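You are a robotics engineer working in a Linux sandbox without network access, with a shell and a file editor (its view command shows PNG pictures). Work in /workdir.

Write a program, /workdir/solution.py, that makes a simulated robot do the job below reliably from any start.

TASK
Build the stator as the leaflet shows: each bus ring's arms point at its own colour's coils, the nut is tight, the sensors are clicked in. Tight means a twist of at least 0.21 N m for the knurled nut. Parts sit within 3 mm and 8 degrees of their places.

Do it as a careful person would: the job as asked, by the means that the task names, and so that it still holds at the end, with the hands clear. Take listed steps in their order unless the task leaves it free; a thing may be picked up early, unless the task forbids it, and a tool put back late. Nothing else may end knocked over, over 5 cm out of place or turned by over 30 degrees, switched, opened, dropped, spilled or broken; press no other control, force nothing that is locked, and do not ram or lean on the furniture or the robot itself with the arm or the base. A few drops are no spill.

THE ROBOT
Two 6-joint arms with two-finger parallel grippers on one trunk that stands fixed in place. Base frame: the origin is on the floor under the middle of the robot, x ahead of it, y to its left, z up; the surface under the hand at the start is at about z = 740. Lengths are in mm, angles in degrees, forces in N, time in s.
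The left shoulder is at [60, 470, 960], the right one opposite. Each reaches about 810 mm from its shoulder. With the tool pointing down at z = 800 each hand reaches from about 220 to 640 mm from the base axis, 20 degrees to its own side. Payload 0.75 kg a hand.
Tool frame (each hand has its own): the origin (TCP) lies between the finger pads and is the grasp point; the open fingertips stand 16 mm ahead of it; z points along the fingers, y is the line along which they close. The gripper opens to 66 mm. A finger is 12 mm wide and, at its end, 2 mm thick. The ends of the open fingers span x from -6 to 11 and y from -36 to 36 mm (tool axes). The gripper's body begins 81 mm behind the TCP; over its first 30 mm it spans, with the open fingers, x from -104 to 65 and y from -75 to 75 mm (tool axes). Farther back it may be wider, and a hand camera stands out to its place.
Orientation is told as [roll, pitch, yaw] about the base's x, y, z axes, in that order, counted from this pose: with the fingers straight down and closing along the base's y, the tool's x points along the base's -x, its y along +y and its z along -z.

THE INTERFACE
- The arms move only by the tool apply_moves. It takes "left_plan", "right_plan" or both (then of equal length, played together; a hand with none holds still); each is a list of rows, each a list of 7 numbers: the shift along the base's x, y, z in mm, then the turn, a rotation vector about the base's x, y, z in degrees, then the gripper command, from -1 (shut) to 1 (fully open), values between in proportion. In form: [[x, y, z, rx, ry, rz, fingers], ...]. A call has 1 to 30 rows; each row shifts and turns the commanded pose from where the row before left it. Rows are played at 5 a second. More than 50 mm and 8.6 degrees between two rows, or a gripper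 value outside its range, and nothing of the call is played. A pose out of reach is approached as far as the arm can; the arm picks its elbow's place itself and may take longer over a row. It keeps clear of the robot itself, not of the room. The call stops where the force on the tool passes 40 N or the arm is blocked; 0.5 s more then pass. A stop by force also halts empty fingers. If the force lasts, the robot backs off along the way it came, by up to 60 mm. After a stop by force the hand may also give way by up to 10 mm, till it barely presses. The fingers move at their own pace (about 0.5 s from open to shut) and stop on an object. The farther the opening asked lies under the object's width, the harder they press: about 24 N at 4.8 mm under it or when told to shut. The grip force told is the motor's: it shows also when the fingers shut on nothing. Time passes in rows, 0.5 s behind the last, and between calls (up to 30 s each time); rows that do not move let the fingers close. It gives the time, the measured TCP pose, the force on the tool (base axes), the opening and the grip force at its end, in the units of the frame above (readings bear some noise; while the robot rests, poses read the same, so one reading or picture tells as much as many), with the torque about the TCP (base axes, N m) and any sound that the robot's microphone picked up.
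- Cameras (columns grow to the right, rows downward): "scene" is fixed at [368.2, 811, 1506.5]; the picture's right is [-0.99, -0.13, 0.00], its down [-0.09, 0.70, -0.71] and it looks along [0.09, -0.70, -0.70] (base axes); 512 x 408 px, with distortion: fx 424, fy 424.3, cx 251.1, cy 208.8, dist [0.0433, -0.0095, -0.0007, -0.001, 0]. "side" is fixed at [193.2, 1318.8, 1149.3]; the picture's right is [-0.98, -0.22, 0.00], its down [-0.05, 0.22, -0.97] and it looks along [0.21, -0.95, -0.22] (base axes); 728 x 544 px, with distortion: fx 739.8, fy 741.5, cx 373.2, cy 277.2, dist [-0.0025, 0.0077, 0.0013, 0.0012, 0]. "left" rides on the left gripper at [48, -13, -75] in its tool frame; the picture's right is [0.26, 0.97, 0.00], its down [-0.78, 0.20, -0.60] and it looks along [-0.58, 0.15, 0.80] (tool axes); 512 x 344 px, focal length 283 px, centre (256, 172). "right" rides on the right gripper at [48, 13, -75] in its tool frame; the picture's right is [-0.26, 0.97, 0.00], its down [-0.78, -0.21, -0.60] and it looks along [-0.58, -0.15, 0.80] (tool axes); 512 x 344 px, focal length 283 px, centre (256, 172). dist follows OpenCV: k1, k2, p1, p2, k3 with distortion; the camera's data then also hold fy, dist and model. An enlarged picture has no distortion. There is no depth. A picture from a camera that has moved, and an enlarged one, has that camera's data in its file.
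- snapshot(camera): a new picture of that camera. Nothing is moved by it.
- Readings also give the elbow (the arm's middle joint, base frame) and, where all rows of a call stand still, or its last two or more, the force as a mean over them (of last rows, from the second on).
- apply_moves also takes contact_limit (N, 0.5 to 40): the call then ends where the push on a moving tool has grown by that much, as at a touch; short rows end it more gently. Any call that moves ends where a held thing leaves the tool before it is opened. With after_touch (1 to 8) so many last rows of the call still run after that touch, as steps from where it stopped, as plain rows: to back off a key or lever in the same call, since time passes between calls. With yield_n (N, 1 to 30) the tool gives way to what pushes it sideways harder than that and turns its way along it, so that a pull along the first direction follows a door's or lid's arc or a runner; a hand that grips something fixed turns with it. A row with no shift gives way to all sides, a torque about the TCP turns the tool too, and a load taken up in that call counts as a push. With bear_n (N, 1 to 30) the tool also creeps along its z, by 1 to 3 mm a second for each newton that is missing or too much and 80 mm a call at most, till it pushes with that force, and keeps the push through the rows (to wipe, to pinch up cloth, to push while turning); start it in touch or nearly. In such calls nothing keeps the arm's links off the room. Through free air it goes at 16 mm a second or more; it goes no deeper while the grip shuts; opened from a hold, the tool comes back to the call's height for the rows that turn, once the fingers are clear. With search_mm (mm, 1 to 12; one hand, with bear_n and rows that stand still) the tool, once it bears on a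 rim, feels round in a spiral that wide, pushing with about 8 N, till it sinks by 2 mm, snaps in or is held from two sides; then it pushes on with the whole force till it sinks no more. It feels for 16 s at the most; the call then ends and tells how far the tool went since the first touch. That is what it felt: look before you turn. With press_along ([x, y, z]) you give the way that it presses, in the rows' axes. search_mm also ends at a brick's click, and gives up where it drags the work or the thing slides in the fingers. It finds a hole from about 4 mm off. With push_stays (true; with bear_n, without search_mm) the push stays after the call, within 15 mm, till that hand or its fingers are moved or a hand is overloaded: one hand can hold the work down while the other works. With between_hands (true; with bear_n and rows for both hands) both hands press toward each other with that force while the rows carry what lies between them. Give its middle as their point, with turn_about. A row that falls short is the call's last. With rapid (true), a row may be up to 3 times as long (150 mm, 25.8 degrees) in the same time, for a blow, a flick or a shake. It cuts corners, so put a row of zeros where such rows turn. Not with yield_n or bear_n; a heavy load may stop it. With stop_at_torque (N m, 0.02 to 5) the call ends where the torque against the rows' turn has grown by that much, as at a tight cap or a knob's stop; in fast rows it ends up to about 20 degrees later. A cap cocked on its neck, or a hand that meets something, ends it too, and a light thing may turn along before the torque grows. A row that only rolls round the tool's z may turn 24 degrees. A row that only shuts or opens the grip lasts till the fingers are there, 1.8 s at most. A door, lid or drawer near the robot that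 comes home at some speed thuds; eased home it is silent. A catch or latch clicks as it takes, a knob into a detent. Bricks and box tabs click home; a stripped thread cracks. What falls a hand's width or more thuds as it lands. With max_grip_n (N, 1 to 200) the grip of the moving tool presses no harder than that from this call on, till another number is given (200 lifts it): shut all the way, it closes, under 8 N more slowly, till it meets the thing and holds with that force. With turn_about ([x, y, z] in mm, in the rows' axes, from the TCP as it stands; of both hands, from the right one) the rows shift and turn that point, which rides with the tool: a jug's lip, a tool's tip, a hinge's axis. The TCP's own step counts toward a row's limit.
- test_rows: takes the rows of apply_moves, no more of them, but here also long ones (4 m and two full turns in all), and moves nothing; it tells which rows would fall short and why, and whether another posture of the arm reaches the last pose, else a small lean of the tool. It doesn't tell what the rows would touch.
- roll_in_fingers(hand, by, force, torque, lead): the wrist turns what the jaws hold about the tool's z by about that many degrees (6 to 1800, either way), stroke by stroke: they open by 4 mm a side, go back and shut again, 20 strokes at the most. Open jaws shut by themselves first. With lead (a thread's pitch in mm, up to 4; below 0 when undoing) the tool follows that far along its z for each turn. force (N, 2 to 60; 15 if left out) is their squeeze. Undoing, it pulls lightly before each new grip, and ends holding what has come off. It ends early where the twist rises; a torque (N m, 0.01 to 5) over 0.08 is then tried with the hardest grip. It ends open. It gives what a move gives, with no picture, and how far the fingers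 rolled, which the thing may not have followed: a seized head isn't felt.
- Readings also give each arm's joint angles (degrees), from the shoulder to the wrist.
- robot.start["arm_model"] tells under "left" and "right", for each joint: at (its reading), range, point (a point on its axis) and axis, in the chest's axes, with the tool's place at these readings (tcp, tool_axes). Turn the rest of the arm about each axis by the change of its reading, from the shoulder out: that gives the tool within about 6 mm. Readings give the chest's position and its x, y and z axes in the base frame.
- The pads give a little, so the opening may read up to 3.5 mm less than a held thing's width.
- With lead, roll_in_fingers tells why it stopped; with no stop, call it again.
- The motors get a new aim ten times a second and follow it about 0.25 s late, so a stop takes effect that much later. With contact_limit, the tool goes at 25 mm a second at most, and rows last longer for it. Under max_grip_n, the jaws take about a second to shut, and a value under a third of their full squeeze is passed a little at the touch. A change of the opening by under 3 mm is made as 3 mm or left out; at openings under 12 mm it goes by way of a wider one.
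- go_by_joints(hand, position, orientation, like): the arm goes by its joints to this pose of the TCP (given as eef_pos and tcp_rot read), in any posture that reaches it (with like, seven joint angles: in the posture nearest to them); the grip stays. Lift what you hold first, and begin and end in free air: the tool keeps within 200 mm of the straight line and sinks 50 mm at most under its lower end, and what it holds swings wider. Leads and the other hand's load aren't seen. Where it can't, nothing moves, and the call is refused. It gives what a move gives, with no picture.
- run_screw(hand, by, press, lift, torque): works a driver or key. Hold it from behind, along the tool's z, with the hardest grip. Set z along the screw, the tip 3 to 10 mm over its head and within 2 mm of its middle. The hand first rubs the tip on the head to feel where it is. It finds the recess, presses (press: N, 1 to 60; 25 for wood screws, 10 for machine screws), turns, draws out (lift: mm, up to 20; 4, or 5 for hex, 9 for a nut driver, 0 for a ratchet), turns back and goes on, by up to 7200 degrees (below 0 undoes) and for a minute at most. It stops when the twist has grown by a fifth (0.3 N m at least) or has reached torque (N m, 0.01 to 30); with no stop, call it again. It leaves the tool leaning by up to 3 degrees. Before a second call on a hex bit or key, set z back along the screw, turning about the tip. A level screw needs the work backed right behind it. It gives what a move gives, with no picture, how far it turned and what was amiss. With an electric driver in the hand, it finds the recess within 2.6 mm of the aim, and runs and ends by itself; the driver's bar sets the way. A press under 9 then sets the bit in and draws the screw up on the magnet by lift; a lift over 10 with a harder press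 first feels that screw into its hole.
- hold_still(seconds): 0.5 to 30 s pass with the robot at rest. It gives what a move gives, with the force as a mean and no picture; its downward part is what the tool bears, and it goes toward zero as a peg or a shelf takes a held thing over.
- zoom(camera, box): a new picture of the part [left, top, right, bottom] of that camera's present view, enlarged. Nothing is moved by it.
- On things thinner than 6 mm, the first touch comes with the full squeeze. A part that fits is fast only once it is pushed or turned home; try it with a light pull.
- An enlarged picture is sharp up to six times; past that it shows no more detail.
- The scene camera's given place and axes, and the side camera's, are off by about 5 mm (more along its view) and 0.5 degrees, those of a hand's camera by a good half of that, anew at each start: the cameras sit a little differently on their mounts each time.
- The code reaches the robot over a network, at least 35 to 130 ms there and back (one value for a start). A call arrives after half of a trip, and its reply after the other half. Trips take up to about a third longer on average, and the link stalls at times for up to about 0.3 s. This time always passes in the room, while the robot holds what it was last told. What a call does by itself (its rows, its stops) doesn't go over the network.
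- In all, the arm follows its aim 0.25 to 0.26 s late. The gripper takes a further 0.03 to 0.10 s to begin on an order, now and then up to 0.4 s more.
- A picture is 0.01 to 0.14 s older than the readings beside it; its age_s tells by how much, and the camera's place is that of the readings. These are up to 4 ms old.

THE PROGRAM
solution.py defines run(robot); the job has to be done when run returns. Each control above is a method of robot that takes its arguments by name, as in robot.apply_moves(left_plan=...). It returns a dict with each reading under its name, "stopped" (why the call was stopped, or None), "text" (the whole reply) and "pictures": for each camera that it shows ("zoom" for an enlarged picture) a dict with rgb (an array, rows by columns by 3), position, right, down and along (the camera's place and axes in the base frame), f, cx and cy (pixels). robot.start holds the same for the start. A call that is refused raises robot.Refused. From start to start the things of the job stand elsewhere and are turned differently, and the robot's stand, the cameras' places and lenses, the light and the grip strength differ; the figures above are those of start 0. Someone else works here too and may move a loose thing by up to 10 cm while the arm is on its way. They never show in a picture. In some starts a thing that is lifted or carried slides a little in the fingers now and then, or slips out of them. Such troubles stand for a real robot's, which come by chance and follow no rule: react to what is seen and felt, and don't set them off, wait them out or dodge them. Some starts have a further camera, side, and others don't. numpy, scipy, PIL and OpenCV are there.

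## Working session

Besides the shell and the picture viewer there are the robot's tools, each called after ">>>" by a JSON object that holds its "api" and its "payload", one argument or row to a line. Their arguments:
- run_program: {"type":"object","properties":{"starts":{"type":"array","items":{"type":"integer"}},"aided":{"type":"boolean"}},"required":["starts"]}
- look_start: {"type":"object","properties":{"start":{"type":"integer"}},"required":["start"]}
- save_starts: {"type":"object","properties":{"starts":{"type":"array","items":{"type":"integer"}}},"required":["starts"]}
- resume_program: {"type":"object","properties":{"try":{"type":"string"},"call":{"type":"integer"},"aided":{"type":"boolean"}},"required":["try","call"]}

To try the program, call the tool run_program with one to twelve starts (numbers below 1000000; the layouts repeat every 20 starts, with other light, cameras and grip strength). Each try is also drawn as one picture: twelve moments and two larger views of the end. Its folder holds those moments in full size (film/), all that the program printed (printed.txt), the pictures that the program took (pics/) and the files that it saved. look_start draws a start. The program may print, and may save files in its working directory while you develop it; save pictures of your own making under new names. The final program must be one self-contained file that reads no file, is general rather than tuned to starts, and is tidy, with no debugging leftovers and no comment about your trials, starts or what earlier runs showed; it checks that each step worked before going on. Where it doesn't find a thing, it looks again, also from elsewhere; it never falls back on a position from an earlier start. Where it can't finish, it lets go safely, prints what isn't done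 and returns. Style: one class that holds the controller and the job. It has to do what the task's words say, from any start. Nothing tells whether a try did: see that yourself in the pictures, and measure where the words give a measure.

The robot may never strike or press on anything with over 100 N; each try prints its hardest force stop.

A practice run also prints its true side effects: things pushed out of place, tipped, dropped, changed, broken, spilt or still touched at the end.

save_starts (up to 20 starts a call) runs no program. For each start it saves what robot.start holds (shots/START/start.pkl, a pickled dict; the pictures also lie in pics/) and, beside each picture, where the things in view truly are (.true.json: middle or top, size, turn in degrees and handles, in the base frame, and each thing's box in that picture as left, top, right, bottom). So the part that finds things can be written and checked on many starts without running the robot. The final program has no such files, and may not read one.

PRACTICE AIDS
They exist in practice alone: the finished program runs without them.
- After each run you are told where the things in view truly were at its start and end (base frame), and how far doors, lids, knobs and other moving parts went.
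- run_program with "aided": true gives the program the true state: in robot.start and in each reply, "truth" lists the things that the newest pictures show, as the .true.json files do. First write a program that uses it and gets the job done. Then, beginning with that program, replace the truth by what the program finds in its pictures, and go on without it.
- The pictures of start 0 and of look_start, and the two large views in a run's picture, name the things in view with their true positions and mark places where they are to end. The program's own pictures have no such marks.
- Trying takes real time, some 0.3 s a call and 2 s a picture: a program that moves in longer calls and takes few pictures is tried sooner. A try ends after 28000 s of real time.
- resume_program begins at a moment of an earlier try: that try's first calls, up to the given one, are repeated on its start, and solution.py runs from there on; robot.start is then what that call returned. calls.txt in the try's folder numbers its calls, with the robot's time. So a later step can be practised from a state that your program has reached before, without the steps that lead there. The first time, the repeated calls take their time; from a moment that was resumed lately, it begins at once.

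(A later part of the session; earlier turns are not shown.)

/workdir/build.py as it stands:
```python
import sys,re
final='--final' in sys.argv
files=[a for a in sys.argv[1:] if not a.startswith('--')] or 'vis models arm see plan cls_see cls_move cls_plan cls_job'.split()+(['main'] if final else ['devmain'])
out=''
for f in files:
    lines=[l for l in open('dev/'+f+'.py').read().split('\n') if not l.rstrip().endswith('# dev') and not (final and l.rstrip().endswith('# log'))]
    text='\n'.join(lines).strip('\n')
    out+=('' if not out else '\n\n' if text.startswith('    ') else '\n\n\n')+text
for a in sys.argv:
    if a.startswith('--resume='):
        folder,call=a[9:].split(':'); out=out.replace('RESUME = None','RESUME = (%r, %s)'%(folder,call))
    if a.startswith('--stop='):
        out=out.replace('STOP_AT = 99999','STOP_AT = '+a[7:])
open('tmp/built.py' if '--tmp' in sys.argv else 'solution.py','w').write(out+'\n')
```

```bash
cd /workdir && cat dev/cls_job.py
```

```text
    # ---- Handling parts

    def pick(self, hop):
        """Takes a part as planned. Tells whether it did; it doesn't where a close look changes the plan."""
        thing, hand, grasp = hop.thing, hop.hand, GRASPS[hop.thing.kind][hop.index]
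        planned, thing.match = self.place_of(thing), 0.0
        self.opening[hand] = grasp.opening
        self.travel(hand, planned @ grasp.pose @ LOOK_BACK)
        view = self.look(hand)
        if thing in self.things and thing.match < GOOD_MATCH[thing.kind] + 0.12:
            self.discover(view, [thing.kind], carry(self.place_of(thing), MIDDLES[thing.kind]), thing.match, fallen=True)
        if thing not in self.things or not thing.match:
            self.refuted.append(planned[:2, 3])
            self.look_again(thing, planned)
            return False
        change = offset(planned, self.place_of(thing))
        if np.linalg.norm(change[:3]) > 12 or np.linalg.norm(change[3:]) > 12:
            return False
        goal = self.place_of(thing) @ grasp.pose
        if np.linalg.norm(row_between(self.tip(hand), goal @ LOOK_BACK)[:3]) > 5:
            self.move(hand, goal @ pose((0, 0, -35)))
        thing.failures = thing.failures + 1.0 * (np.arange(len(GRASPS[thing.kind])) == hop.index)
        self.grip(hand, thing, hop.index)
        self.move(hand, raised(self.tip(hand), 25), step=20.0)
        return True

    def look_again(self, thing, place):
        """Forgets where a part was thought to lie, and seeks it."""
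        if thing in self.things:
            self.things.remove(thing)
        if (thing.kind, thing.colour) in self.missing():
            self.search(place[:2, 3])

    def grip(self, hand, thing, index):
        """Brings the open fingers round a part and shuts them."""
        grasp = GRASPS[thing.kind][index]
        goal = self.place_of(thing) @ grasp.pose
        if np.abs(self.settle(hand, goal, 1.5, 5)[:3]).max() > 4.5:
            raise Trouble("the fingers did not get round the part")
        self.relax(hand)
        width = self.fingers(hand, 0)
        self.note("shut", hand, thing, grasp.width, width, offset(goal, self.tip(hand)))  # log
        if not NARROWEST[thing.kind] < width < grasp.width + 3:
            raise Trouble("the grip missed")
        slide = offset(goal, self.tip(hand))[:3] * [1, 0, 1]
        thing.hand, thing.index, thing.grip, thing.failures = hand, index, inv(grasp.pose @ pose(slide)), 0.0
        self.held = thing

    def let_go(self, spare):
        """Opens the fingers by this much and gives the place of the part that they held."""
        thing, hand = self.held, self.held.hand
        self.relax(hand)
        place, self.held = self.place_of(thing), None
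        self.fingers(hand, self.reply[hand + "_opening"] + spare)
        return place

    def setting_costs(self, places, drop):
        """How awkward it is to let go of the held part, as it really sits in the fingers, so far over these places."""
        grasp = SimpleNamespace(pose=inv(self.held.grip), opening=self.reply[self.held.hand + "_opening"] + 14, cost=0, slant=0.4)
        return self.grasp_costs([grasp], raised(places, drop), self.heights())[HANDS.index(self.held.hand), :, 0]

    def put_down(self, place, drop=5):
        """Lowers the held part until the bench takes it, and lets go."""
        thing, hand = self.held, self.held.hand
        self.travel(hand, raised(place, 25) @ inv(thing.grip))
        seen = thing in self.look(hand)["seen"]
        if clearance(grown(self.heights(), 3), place[None], CORNERS[thing.kind])[0] < -2:
            raise Trouble("the place is taken")
        if not np.isfinite(self.setting_costs(place[None], drop)[0]):
            raise Trouble("the part has shifted in the fingers")
        self.settle(hand, raised(place, drop) @ inv(thing.grip), 3.0, 2)
        for depth in (1, 5):
            miss = self.move(hand, raised(place, -depth) @ inv(thing.grip), step=4.0, learn=0, force=(0, 0, -3))
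            self.note("down", thing, depth, miss)  # log
            if miss[2] > -0.5:
                break
        if miss[2] - depth > drop + 4:
            raise Trouble("the part does not get down to the bench")
        thing.goal, rest = None, max(RESTS[thing.kind], key=lambda rest: rest[2, :3] @ place[2, :3])
        self.set_place(thing, self.let_go(14), rest, 3.0)
        self.move(hand, self.tip(hand) @ LOOK_BACK, step=20.0)
        if not seen or miss[2] - depth > 5 or GRASPS[thing.kind][thing.index].rough:
            self.look_again(thing, place)

    def put_aside(self):
        """Puts the held part down on the nearest free place."""
        places, cramped = self.free_places(self.held, self.heights())
        for drop in (5, 12):
            costs = self.setting_costs(places, drop - 3) + cramped
            if np.isfinite(costs).any():
                return self.put_down(places[np.argmin(costs)], drop)
        raise Trouble("there is no room to put the part down")

    def over_seat(self, seat, height):
        """The fingertips' pose that holds the part over its seat, its foot at this height of the stator."""
        return self.place_of(self.stator) @ raised(seat, height - seat[2, 3]) @ inv(self.held.grip)

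    def foot_height(self):
        return (inv(self.place_of(self.stator)) @ self.place_of(self.held))[2, 3]

    def press(self, seat, height, push, radius=0.0):
        """Pushes the held part down to a height, circling its seat's axis to shake it in. Gives its foot's height."""
        ways = [flat(x, y, 0, 3 * x * y / radius ** 2) for x, y in ngon(radius, 8)] if radius else []
        goals = [self.over_seat(seat @ way, height) for way in ways + [UPRIGHT]]
        miss = self.move(self.held.hand, *goals, step=6.0, learn=0, force=(0, 0, -push))
        self.note("press", height, push, radius, self.foot_height() - height, miss, self.reply["left_ft_force"])  # log
        return self.foot_height()

    def engage(self, seat):
        """Brings the held part onto the tooth or post, or into the socket, that leads to its seat."""
        thing, hand, entry = self.held, self.held.hand, ENTRIES[self.held.kind]
        self.travel(hand, self.over_seat(seat, (STUD_TOP if thing.kind == "ring" else entry) + 14), 10.0)
        if thing.kind == "ring":
            self.look(hand)
            self.settle(hand, self.over_seat(seat, STUD_TOP + 5), 2.5, 2)
            self.move(hand, self.over_seat(seat, entry + 10), step=10.0, learn=4.0)
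        for _ in range(4):
            seen = self.look(hand)["seen"]
            if thing not in seen or self.stator not in seen:
                raise Trouble("the part or the stator is not seen")
            miss = self.settle(hand, self.over_seat(seat, entry + 3.5), 1.0, 4)
            self.note("aligned", thing, miss)  # log
            if any(self.press(seat, entry - 3, 5, radius) < entry - 4.2 for radius in (0, 1.5, 2.5, 3.5)):
                return
            self.move(hand, self.over_seat(seat, entry + 9), step=8.0, learn=0)
        raise Trouble(f"the {thing.kind} does not go on")

    def rise_over(self, view, thing, seat):
        """How far over its seat a view shows a part; None where it isn't there."""
        stator = inv(self.camera(view)) @ self.place_of(self.stator)
        blockers = moved(stator, self.shape_of(self.stator))[1][12:] if thing.kind in ("coil", "sensor") else ()
        fits = [fit_edges(view, SHAPES[thing.kind], stator @ raised(seat, rise), [0.5, 0.5, 3, 0.7, 0.7, 2], SHARP, blockers)
                for rise in np.arange(0, ENTRIES[thing.kind] - seat[2, 3] + 4, 3)]
        fit = max(fits, key=lambda one: one["match"] + 0.05 * (one is fits[0]))
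        change, (_, inside, _, _) = offset(stator @ seat, fit["pose"]), appearance(view, thing.kind, fit["pose"])
        filled = sum(inside[colour] for colour in ([thing.colour] if thing.colour else LOOKS[thing.kind][0]))
        self.note("seated", view, thing, fit, change, filled)  # log
        if (fit["match"] > GOOD_MATCH[thing.kind] and filled > 0.35 * FILL[thing.kind]
                and np.hypot(*change[:2]) < 3 and np.abs(change[3:]).max() < 8):
            return change[2]

    def twist(self, hand):
        return -float(self.read[hand][:3, 2] @ self.reply[hand + "_torque"])

    def turn_nut(self, hand, near_home):
        """Makes one stroke with the wrist, feeling for the twist near the end of the thread. Tells if it is tight."""
        if not near_home:
            self.roll(hand, STROKE, 8.5, stop_at_torque=0.25)
            return False
        twists, width = [0.0] * 3, self.reply[hand + "_opening"]
        for angle in np.arange(self.aim[hand][5] + 10, STROKE, 10):
            self.roll(hand, angle, 5.0)
            self.note("twist", self.joints[hand][5], round(self.twist(hand) * 100), self.reply[hand + "_opening"], self.foot_height())  # log
            if self.reply[hand + "_opening"] < width - 0.6:
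                self.held.drives += 1
                return np.mean(twists[-3:]) > TIGHT - min(0.02 + 0.01 * self.held.drives, 0.06)
            twists.append(self.twist(hand))
            if np.mean(twists[-3:]) > TIGHT:
                return True
        return False

    def holds_fast(self, seat):
        """Tries the held part with a light pull."""
        low = self.press(seat, seat[2, 3], 0)
        return self.press(seat, low, -3) < low + 1.5

    def drive_home(self, seat):
        """Takes the held part as far toward its seat as one grip does. Tells whether it is fast there."""
        kind, hand, floor = self.held.kind, self.held.hand, seat[2, 3]
        if kind == "nut":
            rise = self.foot_height() - floor
            if rise > THREAD - 0.7:
                self.press(seat, floor + THREAD, 4)
            return self.turn_nut(hand, rise < 2.2)
        if kind == "sensor":
            self.sounds = ""
            for push in (3, 8, 13, 18, 22):
                self.press(seat, floor - 2, push)
                if "snap" in self.sounds:
                    return True
            self.held.drives += 1
            return self.held.drives > 1 and self.holds_fast(seat)
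        for push, radius in ((4, 0), (5, 0), (7, 0), (8, 1.5), (12, 2)):
            if self.press(seat, max(floor, self.foot_height() - 11), push, radius) < floor + 1.5:
                break
        return True

    def push_home(self):
        """Drives the held part on, lets go of it and looks how far it has got."""
        thing, hand, (_, option) = self.held, self.held.hand, self.held.goal
        try:
            thing.fast = self.drive_home(option)
        except Trouble as trouble:
            self.note("stopped", trouble)  # log
            thing.fast = False
        rise = self.foot_height() - option[2, 3]
        self.let_go(12 if thing.kind == "nut" else 7)
        thing.seat = raised(option, rise)
        self.move(hand, raised(self.tip(hand), 35), step=20.0)
        if thing.kind == "nut" and not thing.fast:
            self.roll(hand, -STROKE, 23.0)
        self.review(thing)

    def review(self, thing):
        """Looks how far a part has got on its way to its seat."""
        seat, option = thing.goal
        self.things = [other for other in self.things if other is not thing]
        view = self.look("left")
        rise = self.rise_over(view, thing, option) if self.stator in view["seen"] else None
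        if rise is None:
            raise Trouble(f"the {thing.kind} is not seen on its seat")
        self.things.append(thing)
        thing.seat = raised(option, rise)
        if thing.fast and rise < 2.4:
            thing.seat, thing.goal = seat, None

    def insert(self, seat, option):
        self.held.goal, self.held.drives = (seat, option), 0
        self.engage(option)
        self.push_home()

    def retake(self, thing):
        """Grips a part anew that is on its way to its seat, and drives it on."""
        hand, grasp = "left", GRASPS[thing.kind][thing.index]
        if thing.kind == "nut":
            thing.seat = thing.seat @ flat(0, 0, 0, yaw_of(inv(self.place_of(thing)) @ self.tip(hand) @ inv(grasp.pose)))
        self.opening[hand] = grasp.width + (11 if thing.kind == "nut" else 7)
        above = raised(self.place_of(thing) @ grasp.pose, 18)
        if np.linalg.norm(row_between(self.tip(hand), above)[:3]) > 30:
            self.travel(hand, raised(above, 20))
            self.look(hand)
        self.move(hand, above, step=20.0)
        self.grip(hand, thing, thing.index)
        thing.seat = None
        self.push_home()

    def slide_stator(self, angle, distance):
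        """Draws the stator over the mat by a tooth, as far as swinging the hand upright takes it."""
        hand, tooth, tilts = "left", flat(0, 0, 0, angle) @ pose((67, 0, 38)), np.arange(-4, 46, 0.25)
        grasps = np.array([[tooth @ pose(turn=(0, tilt, 0)) @ tool_pose((0, 0, -9), yaw) for tilt in tilts]
                           for yaw in (0, 180)])
        tips = self.place_of(self.stator) @ grasps
        costs = self.strain(hand, tips) + self.strain(hand, tips @ LOOK_BACK) - self.joints_for(hand, tips)[..., 2] / 15
        costs[clearance(grown(self.heights(), 14), tips.reshape(-1, 4, 4), BODY).reshape(2, -1) < 8] = np.inf
        if not np.isfinite(costs.min()):
            raise Trouble("the stator is out of reach")
        side, first = np.unravel_index(np.argmin(costs), costs.shape)
        self.opening[hand] = 32.0
        self.travel(hand, tips[side, first] @ LOOK_BACK)
        self.see_stator()
        start = self.place_of(self.stator)
        tips, way = start @ grasps[side, :first + 1], (start @ tooth)[:3, 0]
        self.settle(hand, tips[-1] @ pose((0, 0, -22)), 1.5, 3)
        miss = self.settle(hand, tips[-1], 2.0, 2)
        self.note("tooth", tilts[first], side, miss, self.joints[hand])  # log
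        if np.linalg.norm(miss[:3]) > 5 or not 20 < self.fingers(hand, 0) < 29:
            raise Trouble("the grip on the stator missed")
        goals = []
        for run in np.arange(15, distance + 22, 15):
            options = pose(run * way) @ tips
            elbows = np.abs(self.joints_for(hand, options)[:, 2] - self.joints[hand][2] + run / 20)
            best = np.argmin(np.where(np.isfinite(self.strain(hand, options)), elbows, np.inf))
            if elbows[best] > 2 and goals:
                break
            goals.append(options[best])
        try:
            miss = self.move(hand, *goals, step=6.0, learn=0, force=15 * way + [0, 0, 3])
            self.note("drag", len(goals), miss, self.reply["left_ft_force"], self.reply["left_opening"], self.joints[hand])  # log
        finally:
            self.relax(hand)
            shift = (self.tip(hand) @ pose((0, 0, -9)) - start @ tooth)[:3, 3]
            self.set_place(self.stator, pose(shift) @ start, UPRIGHT, 5.0)
            self.fingers(hand, 32)
            self.move(hand, self.tip(hand) @ LOOK_BACK, step=20.0)
        self.see_stator()

    def see_stator(self):
        if self.stator not in self.look("left")["seen"]:
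            raise Trouble("the stator is not seen")

    # ---- The job

    def next_hop(self, kind, colour, seats):
        """The next hop of a part toward one of these seats, or else of another that is in its way."""
        parts = self.loose(kind, colour)
        parts.sort(key=lambda part: np.linalg.norm((self.place_of(part) - self.place_of(self.stator))[:2, 3]))
        hop = cheapest(self.route(part, seats, direct=True) for part in parts)
        for part in parts:
            if hop.cost > (DETOUR if hop.seat else 3 * DETOUR):
                hop = cheapest([hop, self.route(part, seats)])
        if np.isfinite(hop.cost):
            return hop
        near = np.linalg.norm(MAP_POINTS - self.place_of(hop.thing)[:2, 3], axis=2) < 120
        needed = near | self.shared_ground(MAP_POINTS, 35)
        others = [thing for thing in self.loose() if thing not in parts and needed[cells(self.place_of(thing)[:2, 3])]]
        return cheapest([hop] + [self.route(thing, keep_out=needed) for thing in others])

    def clearing_hop(self, in_the_way, swept):
        """The next hop that clears the stator's way, if possible not onto the ground between the arms."""
        hop = cheapest(self.route(thing, keep_out=swept | self.shared_ground(MAP_POINTS, 35)) for thing in in_the_way)
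        return hop if np.isfinite(hop.cost) else cheapest(self.route(thing, keep_out=swept) for thing in in_the_way)

    def advance(self, kind, colour, seats):
        """Does the next thing that it takes to fill one of these seats."""
        if self.held:
            return self.put_aside()
        for thing in self.things:
            if thing.goal:
                return self.retake(thing)
        if not self.stator or not self.loose(kind, colour):
            self.search(self.tip(self.working_hand())[:2, 3])
            if not self.stator or not self.loose(kind, colour):
                raise Trouble(f"no {kind if self.stator else 'stator'} is found")
        begun = any(thing.seat is not None for thing in self.things)
        if self.overreach(np.zeros((1, 2)))[0] > (12 if begun else 0):
            pull, in_the_way, swept = self.stator_way()
            self.note("way", pull, in_the_way)  # log
            if not in_the_way:
                return self.slide_stator(*pull)
            hop = self.clearing_hop(in_the_way, swept)
        else:
            hop = self.next_hop(kind, colour, seats)
        self.note("hop", hop)  # log
        if not np.isfinite(hop.cost):
            self.look_again(hop.thing, self.place_of(hop.thing))
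            raise Trouble(f"there is no way to take the {hop.thing.kind}")
        if self.pick(hop):
            self.insert(*hop.seat) if hop.seat else self.put_down(hop.place)

    def working_hand(self):
        return HANDS[self.parked["left"]]

    def recover(self):
        """Backs the working hand off, and looks round it. A part lost right over its seat may have landed on it."""
        hand, lost = self.working_hand(), self.held if self.lost_hold() else None
        if lost:
            self.held = None
            self.things.remove(lost)
        if not self.held:
            self.fingers(hand, max(self.opening[hand], self.reply[hand + "_opening"] + 8))
        self.move(hand, raised(self.tip(hand), 45), step=20.0)
        if lost and lost.goal and np.linalg.norm((self.tip(hand) - self.place_of(self.stator) @ lost.goal[0])[:2, 3]) < 20:
            with suppress(Trouble):
                lost.fast = False
                return self.review(lost)
        if not self.held:
            self.search(self.tip(hand)[:2, 3])

    def open_seats(self, seats):
        return [seat for seat in seats if not any(thing.seat is seat for thing in self.things)]

    def fill_one(self, kind, colour, seats):
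        """Works until one of these seats is filled. Tells whether it got there."""
        troubles = 0
        for _ in range(30):
            try:
                self.advance(kind, colour, seats)
            except Trouble as trouble:
                self.note("trouble", trouble)  # log
                troubles += 1
                with suppress(Trouble):
                    self.recover()
            if len(self.open_seats(seats)) < len(seats):
                return True
            if troubles > 6:
                break
        return False

    def assemble(self):
        """Goes through the leaflet's steps, as far as they can be done."""
        self.survey()
        for kind, colour, seats in STEPS:
            while self.open_seats(seats):
                if not self.fill_one(kind, colour, self.open_seats(seats)):
                    return

    def withdraw(self):
        """Sets down whatever is still held, and takes both hands clear."""
        hand = self.working_hand()
        with suppress(Trouble):
            if self.held:
                self.put_aside()
        with suppress(Trouble):
            if self.held:
                below = clearance(self.heights(), self.place_of(self.held)[None], CORNERS[self.held.kind])[0]
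                self.move(hand, raised(self.tip(hand), 2 - below), step=8.0, learn=0)
        self.held = None
        for hand in (hand, HANDS[hand == "left"]):
            with suppress(Trouble):
                self.fingers(hand, self.reply[hand + "_opening"] + 8)
                self.park(hand)

    def build(self):
        with suppress(Trouble):
            self.assemble()
        self.withdraw()
        undone = [f"{len(self.open_seats(seats))} x {colour or ''} {kind}".replace("  ", " ")
                  for kind, colour, seats in STEPS if self.open_seats(seats)]
        print("Not fitted: " + ", ".join(undone) if undone else "The stator is built.")
```

```bash
cd /workdir && python3 build.py && python3 -c "import solution" && cp -r dev tmp/dev_025
```

```text
(no output)
```

>>> {"api": "run_program", "payload": {
  "starts": [26,28,29,33,37,38]
}}

```text
start 26: the program ran to its end; ended at 914 s after 603 calls; force stops 0; side effects: none; picture: runs/025_start26/film.png
truly, at the start (base frame, mm): stator back iron middle [463.0, 36.0, 789.0], turned -88.0 degrees; red coil middle [477.0, 222.0, 752.0], turned -94.0 degrees; red coil middle [482.0, -182.0, 752.0], turned 93.0 degrees; yellow coil middle [310.0, 143.0, 752.0], turned -88.0 degrees; yellow coil middle [305.0, -89.0, 752.0], turned 71.0 degrees; blue coil middle [456.0, 415.0, 752.0], turned -76.0 degrees; blue coil middle [419.0, -371.0, 752.0], turned 92.0 degrees; red coil middle [318.0, 249.0, 752.0], turned 48.0 degrees; red coil middle [490.0, -272.0, 752.0], turned -120.0 degrees; yellow coil middle [516.0, 300.0, 752.0], turned 114.0 degrees; yellow coil middle [358.0, -160.0, 752.0], turned -89.0 degrees; blue coil middle [315.0, 349.0, 752.0], turned -92.0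 degrees; blue coil middle [474.0, -107.0, 752.0], turned -27.0 degrees; red bus ring middle [617.0, 374.0, 744.0], turned 117.0 degrees; yellow bus ring middle [675.0, 485.0, 744.0], turned 111.0 degrees; blue bus ring middle [600.0, 182.0, 744.0], turned -101.0 degrees
truly, at the end (base frame, mm): stator back iron middle [391.0, 110.0, 789.0], turned -83.0 degrees; red coil middle [345.0, 121.0, 766.0], turned 82.0 degrees; red coil middle [349.0, 88.0, 766.0], turned 112.0 degrees; yellow coil middle [400.0, 49.0, 766.0], turned 172.0 degrees; yellow coil middle [417.0, 175.0, 766.0], turned -8.0 degrees; blue coil middle [432.0, 53.0, 766.0], turned -157.0 degrees; blue coil middle [358.0, 150.0, 766.0], turned 52.0 degrees; red coil middle [472.0, 104.0, 766.0], turned -98.0 degrees; red coil middle [467.0, 136.0, 766.0], turned -67.0 degrees; yellow coil middle [447.0, 162.0, 766.0], turned -38.0 degrees; yellow coil middle [369.0, 63.0, 766.0], turned 142.0 degrees; blue coil middle [459.0, 74.0, 766.0], turned -128.0 degrees; blue coil middle [384.0, 171.0, 766.0], turned 22.0 degrees; red bus ring middle [409.0, 112.0, 787.0], turned -82.0 degrees; yellow bus ring middle [408.0, 112.0, 796.0], turned -23.0 degrees; blue bus ring middle [408.0, 112.0, 805.0], turned 37.0 degrees
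 537.2   TROUBLE stopped in row 2 (right hand): the held thing left the tool; the commanded pose is now the me
 583.6   TROUBLE the fingers did not get round the part
 840.8   TROUBLE stopped in row 3 (left hand): the held thing left the tool; the commanded pose is now the mea
 850.7   TROUBLE there is no way to take the nut
Not fitted: 1 x nut, 3 x sensor
END seated 16 pics 104 cpu 114

start 28: the program ran to its end; ended at 1442 s after 937 calls; force stops 0; side effects: none; picture: runs/025_start28/film.png
truly, at the start (base frame, mm): stator back iron middle [491.0, 46.0, 789.0], turned -89.0 degrees; red coil middle [461.0, 202.0, 752.0], turned -111.0 degrees; red coil middle [497.0, -184.0, 752.0], turned 72.0 degrees; yellow coil middle [334.0, 115.0, 752.0], turned 138.0 degrees; yellow coil middle [401.0, -248.0, 752.0], turned 37.0 degrees; blue coil middle [455.0, 406.0, 752.0], turned 65.0 degrees; blue coil middle [306.0, -344.0, 752.0], turned -30.0 degrees; red coil middle [381.0, 246.0, 752.0], turned 151.0 degrees; red coil middle [327.0, -199.0, 752.0], turned -101.0 degrees; yellow coil middle [431.0, 324.0, 752.0], turned 111.0 degrees; yellow coil middle [302.0, 17.0, 752.0], turned -126.0 degrees; blue coil middle [349.0, 460.0, 752.0], turned -86.0 degrees; blue coil middle [519.0, -97.0, 752.0], turned 97.0 degrees; red bus ring middle [609.0, 322.0, 744.0], turned -72.0 degrees; yellow bus ring middle [599.0, 493.0, 744.0], turned 140.0 degrees; blue bus ring middle [595.0, 196.0, 744.0], turned -78.0 degrees
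truly, at the end (base frame, mm): stator back iron middle [399.0, 139.0, 789.0], turned -82.0 degrees; red coil middle [480.0, 135.0, 766.0], turned -96.0 degrees; red coil middle [475.0, 167.0, 766.0], turned -67.0 degrees; yellow coil middle [410.0, 78.0, 766.0], turned 173.0 degrees; yellow coil middle [380.0, 91.0, 766.0], turned 144.0 degrees; blue coil middle [442.0, 83.0, 766.0], turned -156.0 degrees; blue coil middle [366.0, 180.0, 766.0], turned 54.0 degrees; red coil middle [353.0, 149.0, 766.0], turned 84.0 degrees; red coil middle [358.0, 117.0, 766.0], turned 113.0 degrees; yellow coil middle [454.0, 193.0, 766.0], turned -36.0 degrees; yellow coil middle [423.0, 205.0, 766.0], turned -6.0 degrees; blue coil middle [467.0, 104.0, 766.0], turned -126.0 degrees; blue coil middle [392.0, 200.0, 766.0], turned 23.0 degrees; red bus ring middle [417.0, 142.0, 787.0], turned -82.0 degrees; yellow bus ring middle [417.0, 142.0, 796.0], turned -23.0 degrees; blue bus ring middle [416.0, 142.0, 805.0], turned 36.0 degrees
 248.3   TROUBLE stopped in row 6 (right hand): the held thing left the tool; the commanded pose is now the me
 476.6   TROUBLE stopped in row 2 (right hand): the held thing left the tool; the commanded pose is now the me
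 494.0   TROUBLE stopped in row 2 (right hand): the held thing left the tool; the commanded pose is now the me
 532.6   TROUBLE the fingers did not get round the part
The stator is built.
END seated 20 pics 141 cpu 193

start 29: the program ran to its end; ended at 1427 s after 914 calls; force stops 0; side effects: none; picture: runs/025_start29/film.png
truly, at the start (base frame, mm): stator back iron middle [511.0, 166.0, 789.0], turned -91.0 degrees; red coil middle [456.0, 305.0, 752.0], turned -71.0 degrees; red coil middle [449.0, -106.0, 752.0], turned 104.0 degrees; yellow coil middle [307.0, 273.0, 752.0], turned -100.0 degrees; yellow coil middle [317.0, -72.0, 752.0], turned -124.0 degrees; blue coil middle [536.0, 584.0, 752.0], turned 23.0 degrees; blue coil middle [340.0, -160.0, 752.0], turned 58.0 degrees; red coil middle [327.0, 367.0, 752.0], turned 174.0 degrees; red coil middle [487.0, -196.0, 752.0], turned -10.0 degrees; yellow coil middle [469.0, 433.0, 752.0], turned -97.0 degrees; yellow coil middle [393.0, -4.0, 752.0], turned -113.0 degrees; blue coil middle [400.0, 458.0, 752.0], turned 101.0 degrees; blue coil middle [533.0, -3.0, 752.0], turned 142.0 degrees; red bus ring middle [720.0, 348.0, 744.0], turned 67.0 degrees; yellow bus ring middle [584.0, 411.0, 744.0], turned -142.0 degrees; blue bus ring middle [568.0, 310.0, 744.0], turned -87.0 degrees
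truly, at the end (base frame, mm): stator back iron middle [433.0, 154.0, 789.0], turned -95.0 degrees; red coil middle [391.0, 174.0, 766.0], turned 70.0 degrees; red coil middle [511.0, 131.0, 766.0], turned -110.0 degrees; yellow coil middle [429.0, 93.0, 766.0], turned 161.0 degrees; yellow coil middle [473.0, 211.0, 766.0], turned -20.0 degrees; blue coil middle [462.0, 90.0, 766.0], turned -170.0 degrees; blue coil middle [410.0, 200.0, 766.0], turned 40.0 degrees; red coil middle [388.0, 141.0, 766.0], turned 100.0 degrees; red coil middle [514.0, 163.0, 766.0], turned -80.0 degrees; yellow coil middle [499.0, 193.0, 766.0], turned -50.0 degrees; yellow coil middle [403.0, 111.0, 766.0], turned 130.0 degrees; blue coil middle [491.0, 104.0, 766.0], turned -140.0 degrees; blue coil middle [440.0, 215.0, 766.0], turned 10.0 degrees; red bus ring middle [451.0, 152.0, 787.0], turned -96.0 degrees; yellow bus ring middle [451.0, 152.0, 796.0], turned -37.0 degrees; blue bus ring middle [451.0, 152.0, 805.0], turned -157.0 degrees
 537.9   TROUBLE the grip missed
 776.5   TROUBLE the nut is not seen on its seat
 802.7   TROUBLE there is no way to take the nut
 820.8   TROUBLE there is no way to take the nut
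The stator is built.
END seated 20 pics 147 cpu 214

start 33: the program ran to its end; ended at 1219 s after 722 calls; force stops 0; side effects: none; picture: runs/025_start33/film.png
truly, at the start (base frame, mm): stator back iron middle [465.0, 241.0, 789.0], turned -88.0 degrees; red coil middle [467.0, 380.0, 752.0], turned -167.0 degrees; red coil middle [502.0, 7.0, 752.0], turned -19.0 degrees; yellow coil middle [395.0, 387.0, 752.0], turned 0.0 degrees; yellow coil middle [418.0, 3.0, 752.0], turned -56.0 degrees; blue coil middle [448.0, 594.0, 752.0], turned 30.0 degrees; blue coil middle [313.0, 3.0, 752.0], turned 113.0 degrees; red coil middle [374.0, 461.0, 752.0], turned 144.0 degrees; red coil middle [487.0, -64.0, 752.0], turned -90.0 degrees; yellow coil middle [481.0, 474.0, 752.0], turned -159.0 degrees; yellow coil middle [339.0, 79.0, 752.0], turned -126.0 degrees; blue coil middle [325.0, 572.0, 752.0], turned 67.0 degrees; blue coil middle [460.0, 99.0, 752.0], turned -129.0 degrees; red bus ring middle [577.0, 509.0, 744.0], turned -39.0 degrees; yellow bus ring middle [586.0, 688.0, 744.0], turned 167.0 degrees; blue bus ring middle [585.0, 385.0, 744.0], turned -88.0 degrees
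truly, at the end (base frame, mm): stator back iron middle [464.0, 241.0, 789.0], turned -88.0 degrees; red coil middle [421.0, 256.0, 766.0], turned 77.0 degrees; red coil middle [544.0, 227.0, 766.0], turned -103.0 degrees; yellow coil middle [497.0, 303.0, 766.0], turned -14.0 degrees; yellow coil middle [467.0, 180.0, 766.0], turned 167.0 degrees; blue coil middle [528.0, 197.0, 766.0], turned -133.0 degrees; blue coil middle [465.0, 302.0, 766.0], turned 16.0 degrees; red coil middle [421.0, 223.0, 766.0], turned 107.0 degrees; red coil middle [543.0, 260.0, 766.0], turned -73.0 degrees; yellow coil middle [439.0, 195.0, 766.0], turned 137.0 degrees; yellow coil middle [526.0, 287.0, 766.0], turned -43.0 degrees; blue coil middle [437.0, 285.0, 766.0], turned 47.0 degrees; blue coil middle [500.0, 181.0, 766.0], turned -163.0 degrees; red bus ring middle [483.0, 241.0, 787.0], turned 90.0 degrees; yellow bus ring middle [483.0, 241.0, 796.0], turned -31.0 degrees; blue bus ring middle [482.0, 241.0, 805.0], turned -152.0 degrees
 978.9   TROUBLE there is no way to take the sensor
1081.9   TROUBLE there is no way to take the sensor
1099.0   TROUBLE there is no way to take the sensor
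1118.0   TROUBLE there is no way to take the sensor
Not fitted: 1 x sensor
END seated 19 pics 133 cpu 276

start 37: the program ran to its end; ended at 1751 s after 746 calls; force stops 0; side effects: none; picture: runs/025_start37/film.png
truly, at the start (base frame, mm): stator back iron middle [462.0, 235.0, 789.0], turned -93.0 degrees; red coil middle [443.0, 404.0, 752.0], turned -72.0 degrees; red coil middle [457.0, 0.0, 752.0], turned 76.0 degrees; yellow coil middle [301.0, 374.0, 752.0], turned 133.0 degrees; yellow coil middle [303.0, -4.0, 752.0], turned -79.0 degrees; blue coil middle [464.0, 671.0, 752.0], turned 146.0 degrees; blue coil middle [433.0, -170.0, 752.0], turned 56.0 degrees; red coil middle [324.0, 487.0, 752.0], turned -139.0 degrees; red coil middle [433.0, -71.0, 752.0], turned -116.0 degrees; yellow coil middle [474.0, 498.0, 752.0], turned 80.0 degrees; yellow coil middle [386.0, 62.0, 752.0], turned -109.0 degrees; blue coil middle [435.0, 565.0, 752.0], turned -6.0 degrees; blue coil middle [511.0, 69.0, 752.0], turned 106.0 degrees; red bus ring middle [584.0, 489.0, 744.0], turned 65.0 degrees; yellow bus ring middle [610.0, 623.0, 744.0], turned 134.0 degrees; blue bus ring middle [595.0, 385.0, 744.0], turned 93.0 degrees
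truly, at the end (base frame, mm): stator back iron middle [462.0, 235.0, 789.0], turned -93.0 degrees; red coil middle [420.0, 254.0, 766.0], turned 72.0 degrees; red coil middle [540.0, 215.0, 766.0], turned -108.0 degrees; yellow coil middle [433.0, 192.0, 766.0], turned 132.0 degrees; yellow coil middle [499.0, 294.0, 766.0], turned -18.0 degrees; blue coil middle [523.0, 187.0, 766.0], turned -138.0 degrees; blue coil middle [437.0, 281.0, 766.0], turned 42.0 degrees; red coil middle [418.0, 220.0, 766.0], turned 102.0 degrees; red coil middle [542.0, 247.0, 766.0], turned -78.0 degrees; yellow coil middle [460.0, 174.0, 766.0], turned 162.0 degrees; yellow coil middle [527.0, 277.0, 766.0], turned -47.0 degrees; blue coil middle [493.0, 172.0, 766.0], turned -168.0 degrees; blue coil middle [467.0, 296.0, 766.0], turned 12.0 degrees; red bus ring middle [480.0, 234.0, 787.0], turned 85.0 degrees; yellow bus ring middle [480.0, 234.0, 796.0], turned -36.0 degrees; blue bus ring middle [480.0, 234.0, 805.0], turned 23.0 degrees
 953.2   TROUBLE the fingers did not get round the part
Not fitted: 2 x sensor
END seated 18 pics 156 cpu 713

start 38: the program ran to its end; ended at 1140 s after 711 calls; force stops 0; side effects: none; picture: runs/025_start38/film.png
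truly, at the start (base frame, mm): stator back iron middle [514.0, 238.0, 789.0], turned -91.0 degrees; red coil middle [447.0, 412.0, 752.0], turned 180.0 degrees; red coil middle [527.0, -4.0, 752.0], turned -165.0 degrees; yellow coil middle [300.0, 371.0, 752.0], turned 1.0 degrees; yellow coil middle [341.0, 4.0, 752.0], turned 93.0 degrees; blue coil middle [494.0, 614.0, 752.0], turned -134.0 degrees; blue coil middle [364.0, -123.0, 752.0], turned -132.0 degrees; red coil middle [336.0, 465.0, 752.0], turned -99.0 degrees; red coil middle [457.0, -81.0, 752.0], turned 44.0 degrees; yellow coil middle [412.0, 520.0, 752.0], turned 62.0 degrees; yellow coil middle [309.0, 132.0, 752.0], turned -61.0 degrees; blue coil middle [395.0, 622.0, 752.0], turned 8.0 degrees; blue coil middle [487.0, 77.0, 752.0], turned -58.0 degrees; red bus ring middle [693.0, 475.0, 744.0], turned -83.0 degrees; yellow bus ring middle [541.0, 521.0, 744.0], turned -114.0 degrees; blue bus ring middle [567.0, 409.0, 744.0], turned -115.0 degrees
truly, at the end (base frame, mm): stator back iron middle [482.0, 266.0, 789.0], turned -86.0 degrees; red coil middle [438.0, 279.0, 766.0], turned 79.0 degrees; red coil middle [562.0, 255.0, 766.0], turned -101.0 degrees; yellow coil middle [542.0, 315.0, 766.0], turned -41.0 degrees; yellow coil middle [487.0, 206.0, 766.0], turned 169.0 degrees; blue coil middle [520.0, 207.0, 766.0], turned -161.0 degrees; blue coil middle [452.0, 310.0, 766.0], turned 49.0 degrees; red coil middle [440.0, 247.0, 766.0], turned 109.0 degrees; red coil middle [560.0, 288.0, 766.0], turned -71.0 degrees; yellow coil middle [458.0, 221.0, 766.0], turned 139.0 degrees; yellow coil middle [512.0, 329.0, 766.0], turned -11.0 degrees; blue coil middle [548.0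, 225.0, 766.0], turned -132.0 degrees; blue coil middle [480.0, 327.0, 766.0], turned 19.0 degrees; red bus ring middle [500.0, 267.0, 787.0], turned 92.0 degrees; yellow bus ring middle [500.0, 268.0, 796.0], turned -29.0 degrees; blue bus ring middle [500.0, 267.0, 805.0], turned 30.0 degrees
The stator is built.
END seated 20 pics 105 cpu 187
```

```bash
cd /workdir && grep -n -A45 "840.8   TROUBLE" runs/025_start26/out.txt | cut -c1-220; grep -n -B12 "840.8   TROUBLE" runs/025_start26/out.txt | cut -c1-220
```

```text
449: 840.8   TROUBLE stopped in row 3 (left hand): the held thing left the tool; the commanded pose is now the measured one
450- 845.0     discover 92 [293. -24.] nut yellow 0.63
451- 845.0   view 92 left tip [268.6 110.7 938.2] seen 3 missing []
452- 845.0 call 563
453- 845.0 HOP nut#24 [293. -26. 754.] left cost inf grasp 0 32 46 tilt 130 -> ('seat', array([ 0.,  0., 78.]))
454- 850.7     discover 93 [294. -25.] nut yellow 0.62
455- 850.7   view 93 left tip [303.5  45.3 940.7] seen 4 missing []
456- 850.7   TROUBLE there is no way to take the nut
457- 855.9   view 94 left tip [230.6 175.7 937.5] seen 2 missing []
458- 855.9 call 569
459- 855.9 HOP nut#25 [293. -26. 754.] left cost inf grasp 0 32 46 tilt 130 -> ('seat', array([ 0.,  0., 78.]))
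460- 860.8     discover 95 [294. -25.] nut yellow 0.62
461- 860.8   view 95 left tip [305.   47.3 940.8] seen 4 missing []
462- 860.8   TROUBLE there is no way to take the nut
463- 866.2   view 96 left tip [230.1 176.2 937.8] seen 2 missing []
464- 866.2 call 575
465- 866.2 HOP nut#26 [293. -26. 754.] left cost inf grasp 0 32 46 tilt 130 -> ('seat', array([ 0.,  0., 78.]))
466- 870.7     discover 97 [294. -25.] nut yellow 0.63
467- 870.7   view 97 left tip [304.5  47.  939.7] seen 4 missing []
468- 870.7   TROUBLE there is no way to take the nut
469- 876.4   view 98 left tip [230.2 174.8 938.8] seen 2 missing []
470- 876.4 call 581
471- 876.4 HOP nut#27 [293. -26. 754.] left cost inf grasp 0 32 46 tilt 130 -> ('seat', array([ 0.,  0., 78.]))
472- 880.9     discover 99 [294. -25.] nut yellow 0.63
473- 880.9   view 99 left tip [304.9  47.3 939.6] seen 4 missing []
474- 880.9   TROUBLE there is no way to take the nut
475- 886.0   view 100 left tip [230.2 177.4 939.6] seen 2 missing []
476- 886.0 call 587
477- 886.0 HOP nut#28 [293. -26. 754.] left cost inf grasp 0 32 46 tilt 130 -> ('seat', array([ 0.,  0., 78.]))
478- 890.7     discover 101 [294. -25.] nut yellow 0.61 nut yellow 0.54 tumbled [293. -26. 741.] up [-0.1  0.1  1. ]
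479- 890.7   view 101 left tip [305.   46.9 939.6] seen 4 missing []
480- 890.7   TROUBLE there is no way to take the nut
481- 896.6   view 102 left tip [231.  175.6 939.8] seen 2 missing []
482- 896.6 call 593
483- 896.6 HOP nut#29 [293. -26. 754.] left cost inf grasp 0 32 46 tilt 130 -> ('seat', array([ 0.,  0., 78.]))
484- 902.1     discover 103 [294. -25.] nut yellow 0.61
485- 902.1   view 103 left tip [305.5  47.7 942.5] seen 4 missing []
486- 902.1   TROUBLE there is no way to take the nut
487- 907.8   view 104 left tip [230.5 176.3 937.3] seen 2 missing []
488-Not fitted: 1 x nut, 3 x sensor
489-END seated 16 pics 104 cpu 114
437- 799.6 HOP nut#18 [ 628. -158.  740.] right cost 1.51 grasp 91 32 46 tilt 20 -> (array([340., -40., 740.]), 'up 1.0')
438- 807.5     sight 89 nut#18 0.81 99 [ 0.1 -0.5 -0.7  0.2 -0.2 -8.3] 2
439- 807.5   view 89 right tip [ 611.1 -165.5  787.4] seen 2 missing []
440- 812.7     shut right nut#18 32 30.6 [-0.4 -0.8 -2.1  0.2  0.   0.4]
441- 817.7     grip 90 nut#18 0.88 83 [ 0.4 -0.   0.1  0.1 -0.8  0.3]
442- 817.7   view 90 right tip [337.  -38.2 768.3] seen 2 missing []
443- 820.2     down nut#18 1 [-0.   0.1  0.7 -0.1  0.1  0.2]
444- 823.3 call 547
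445- 823.3 HOP nut#18 [341. -39. 740.] left cost 0.04 grasp 5 32 46 tilt 0 -> ('seat', array([ 0.,  0., 78.]))
446- 830.4     sight 91 nut#18 0.61 94 [-1.3 -1.  -0.4 -0.   0.4  0.8] 1
447- 830.4   view 91 left tip [339.6 -34.5 784.3] seen 2 missing []
448- 837.0     shut left nut#18 32 30.9 [-0.2 -0.2 -1.3  0.4  0.5 -0.3]
449: 840.8   TROUBLE stopped in row 3 (left hand): the held thing left the tool; the commanded pose is now the measured one
```

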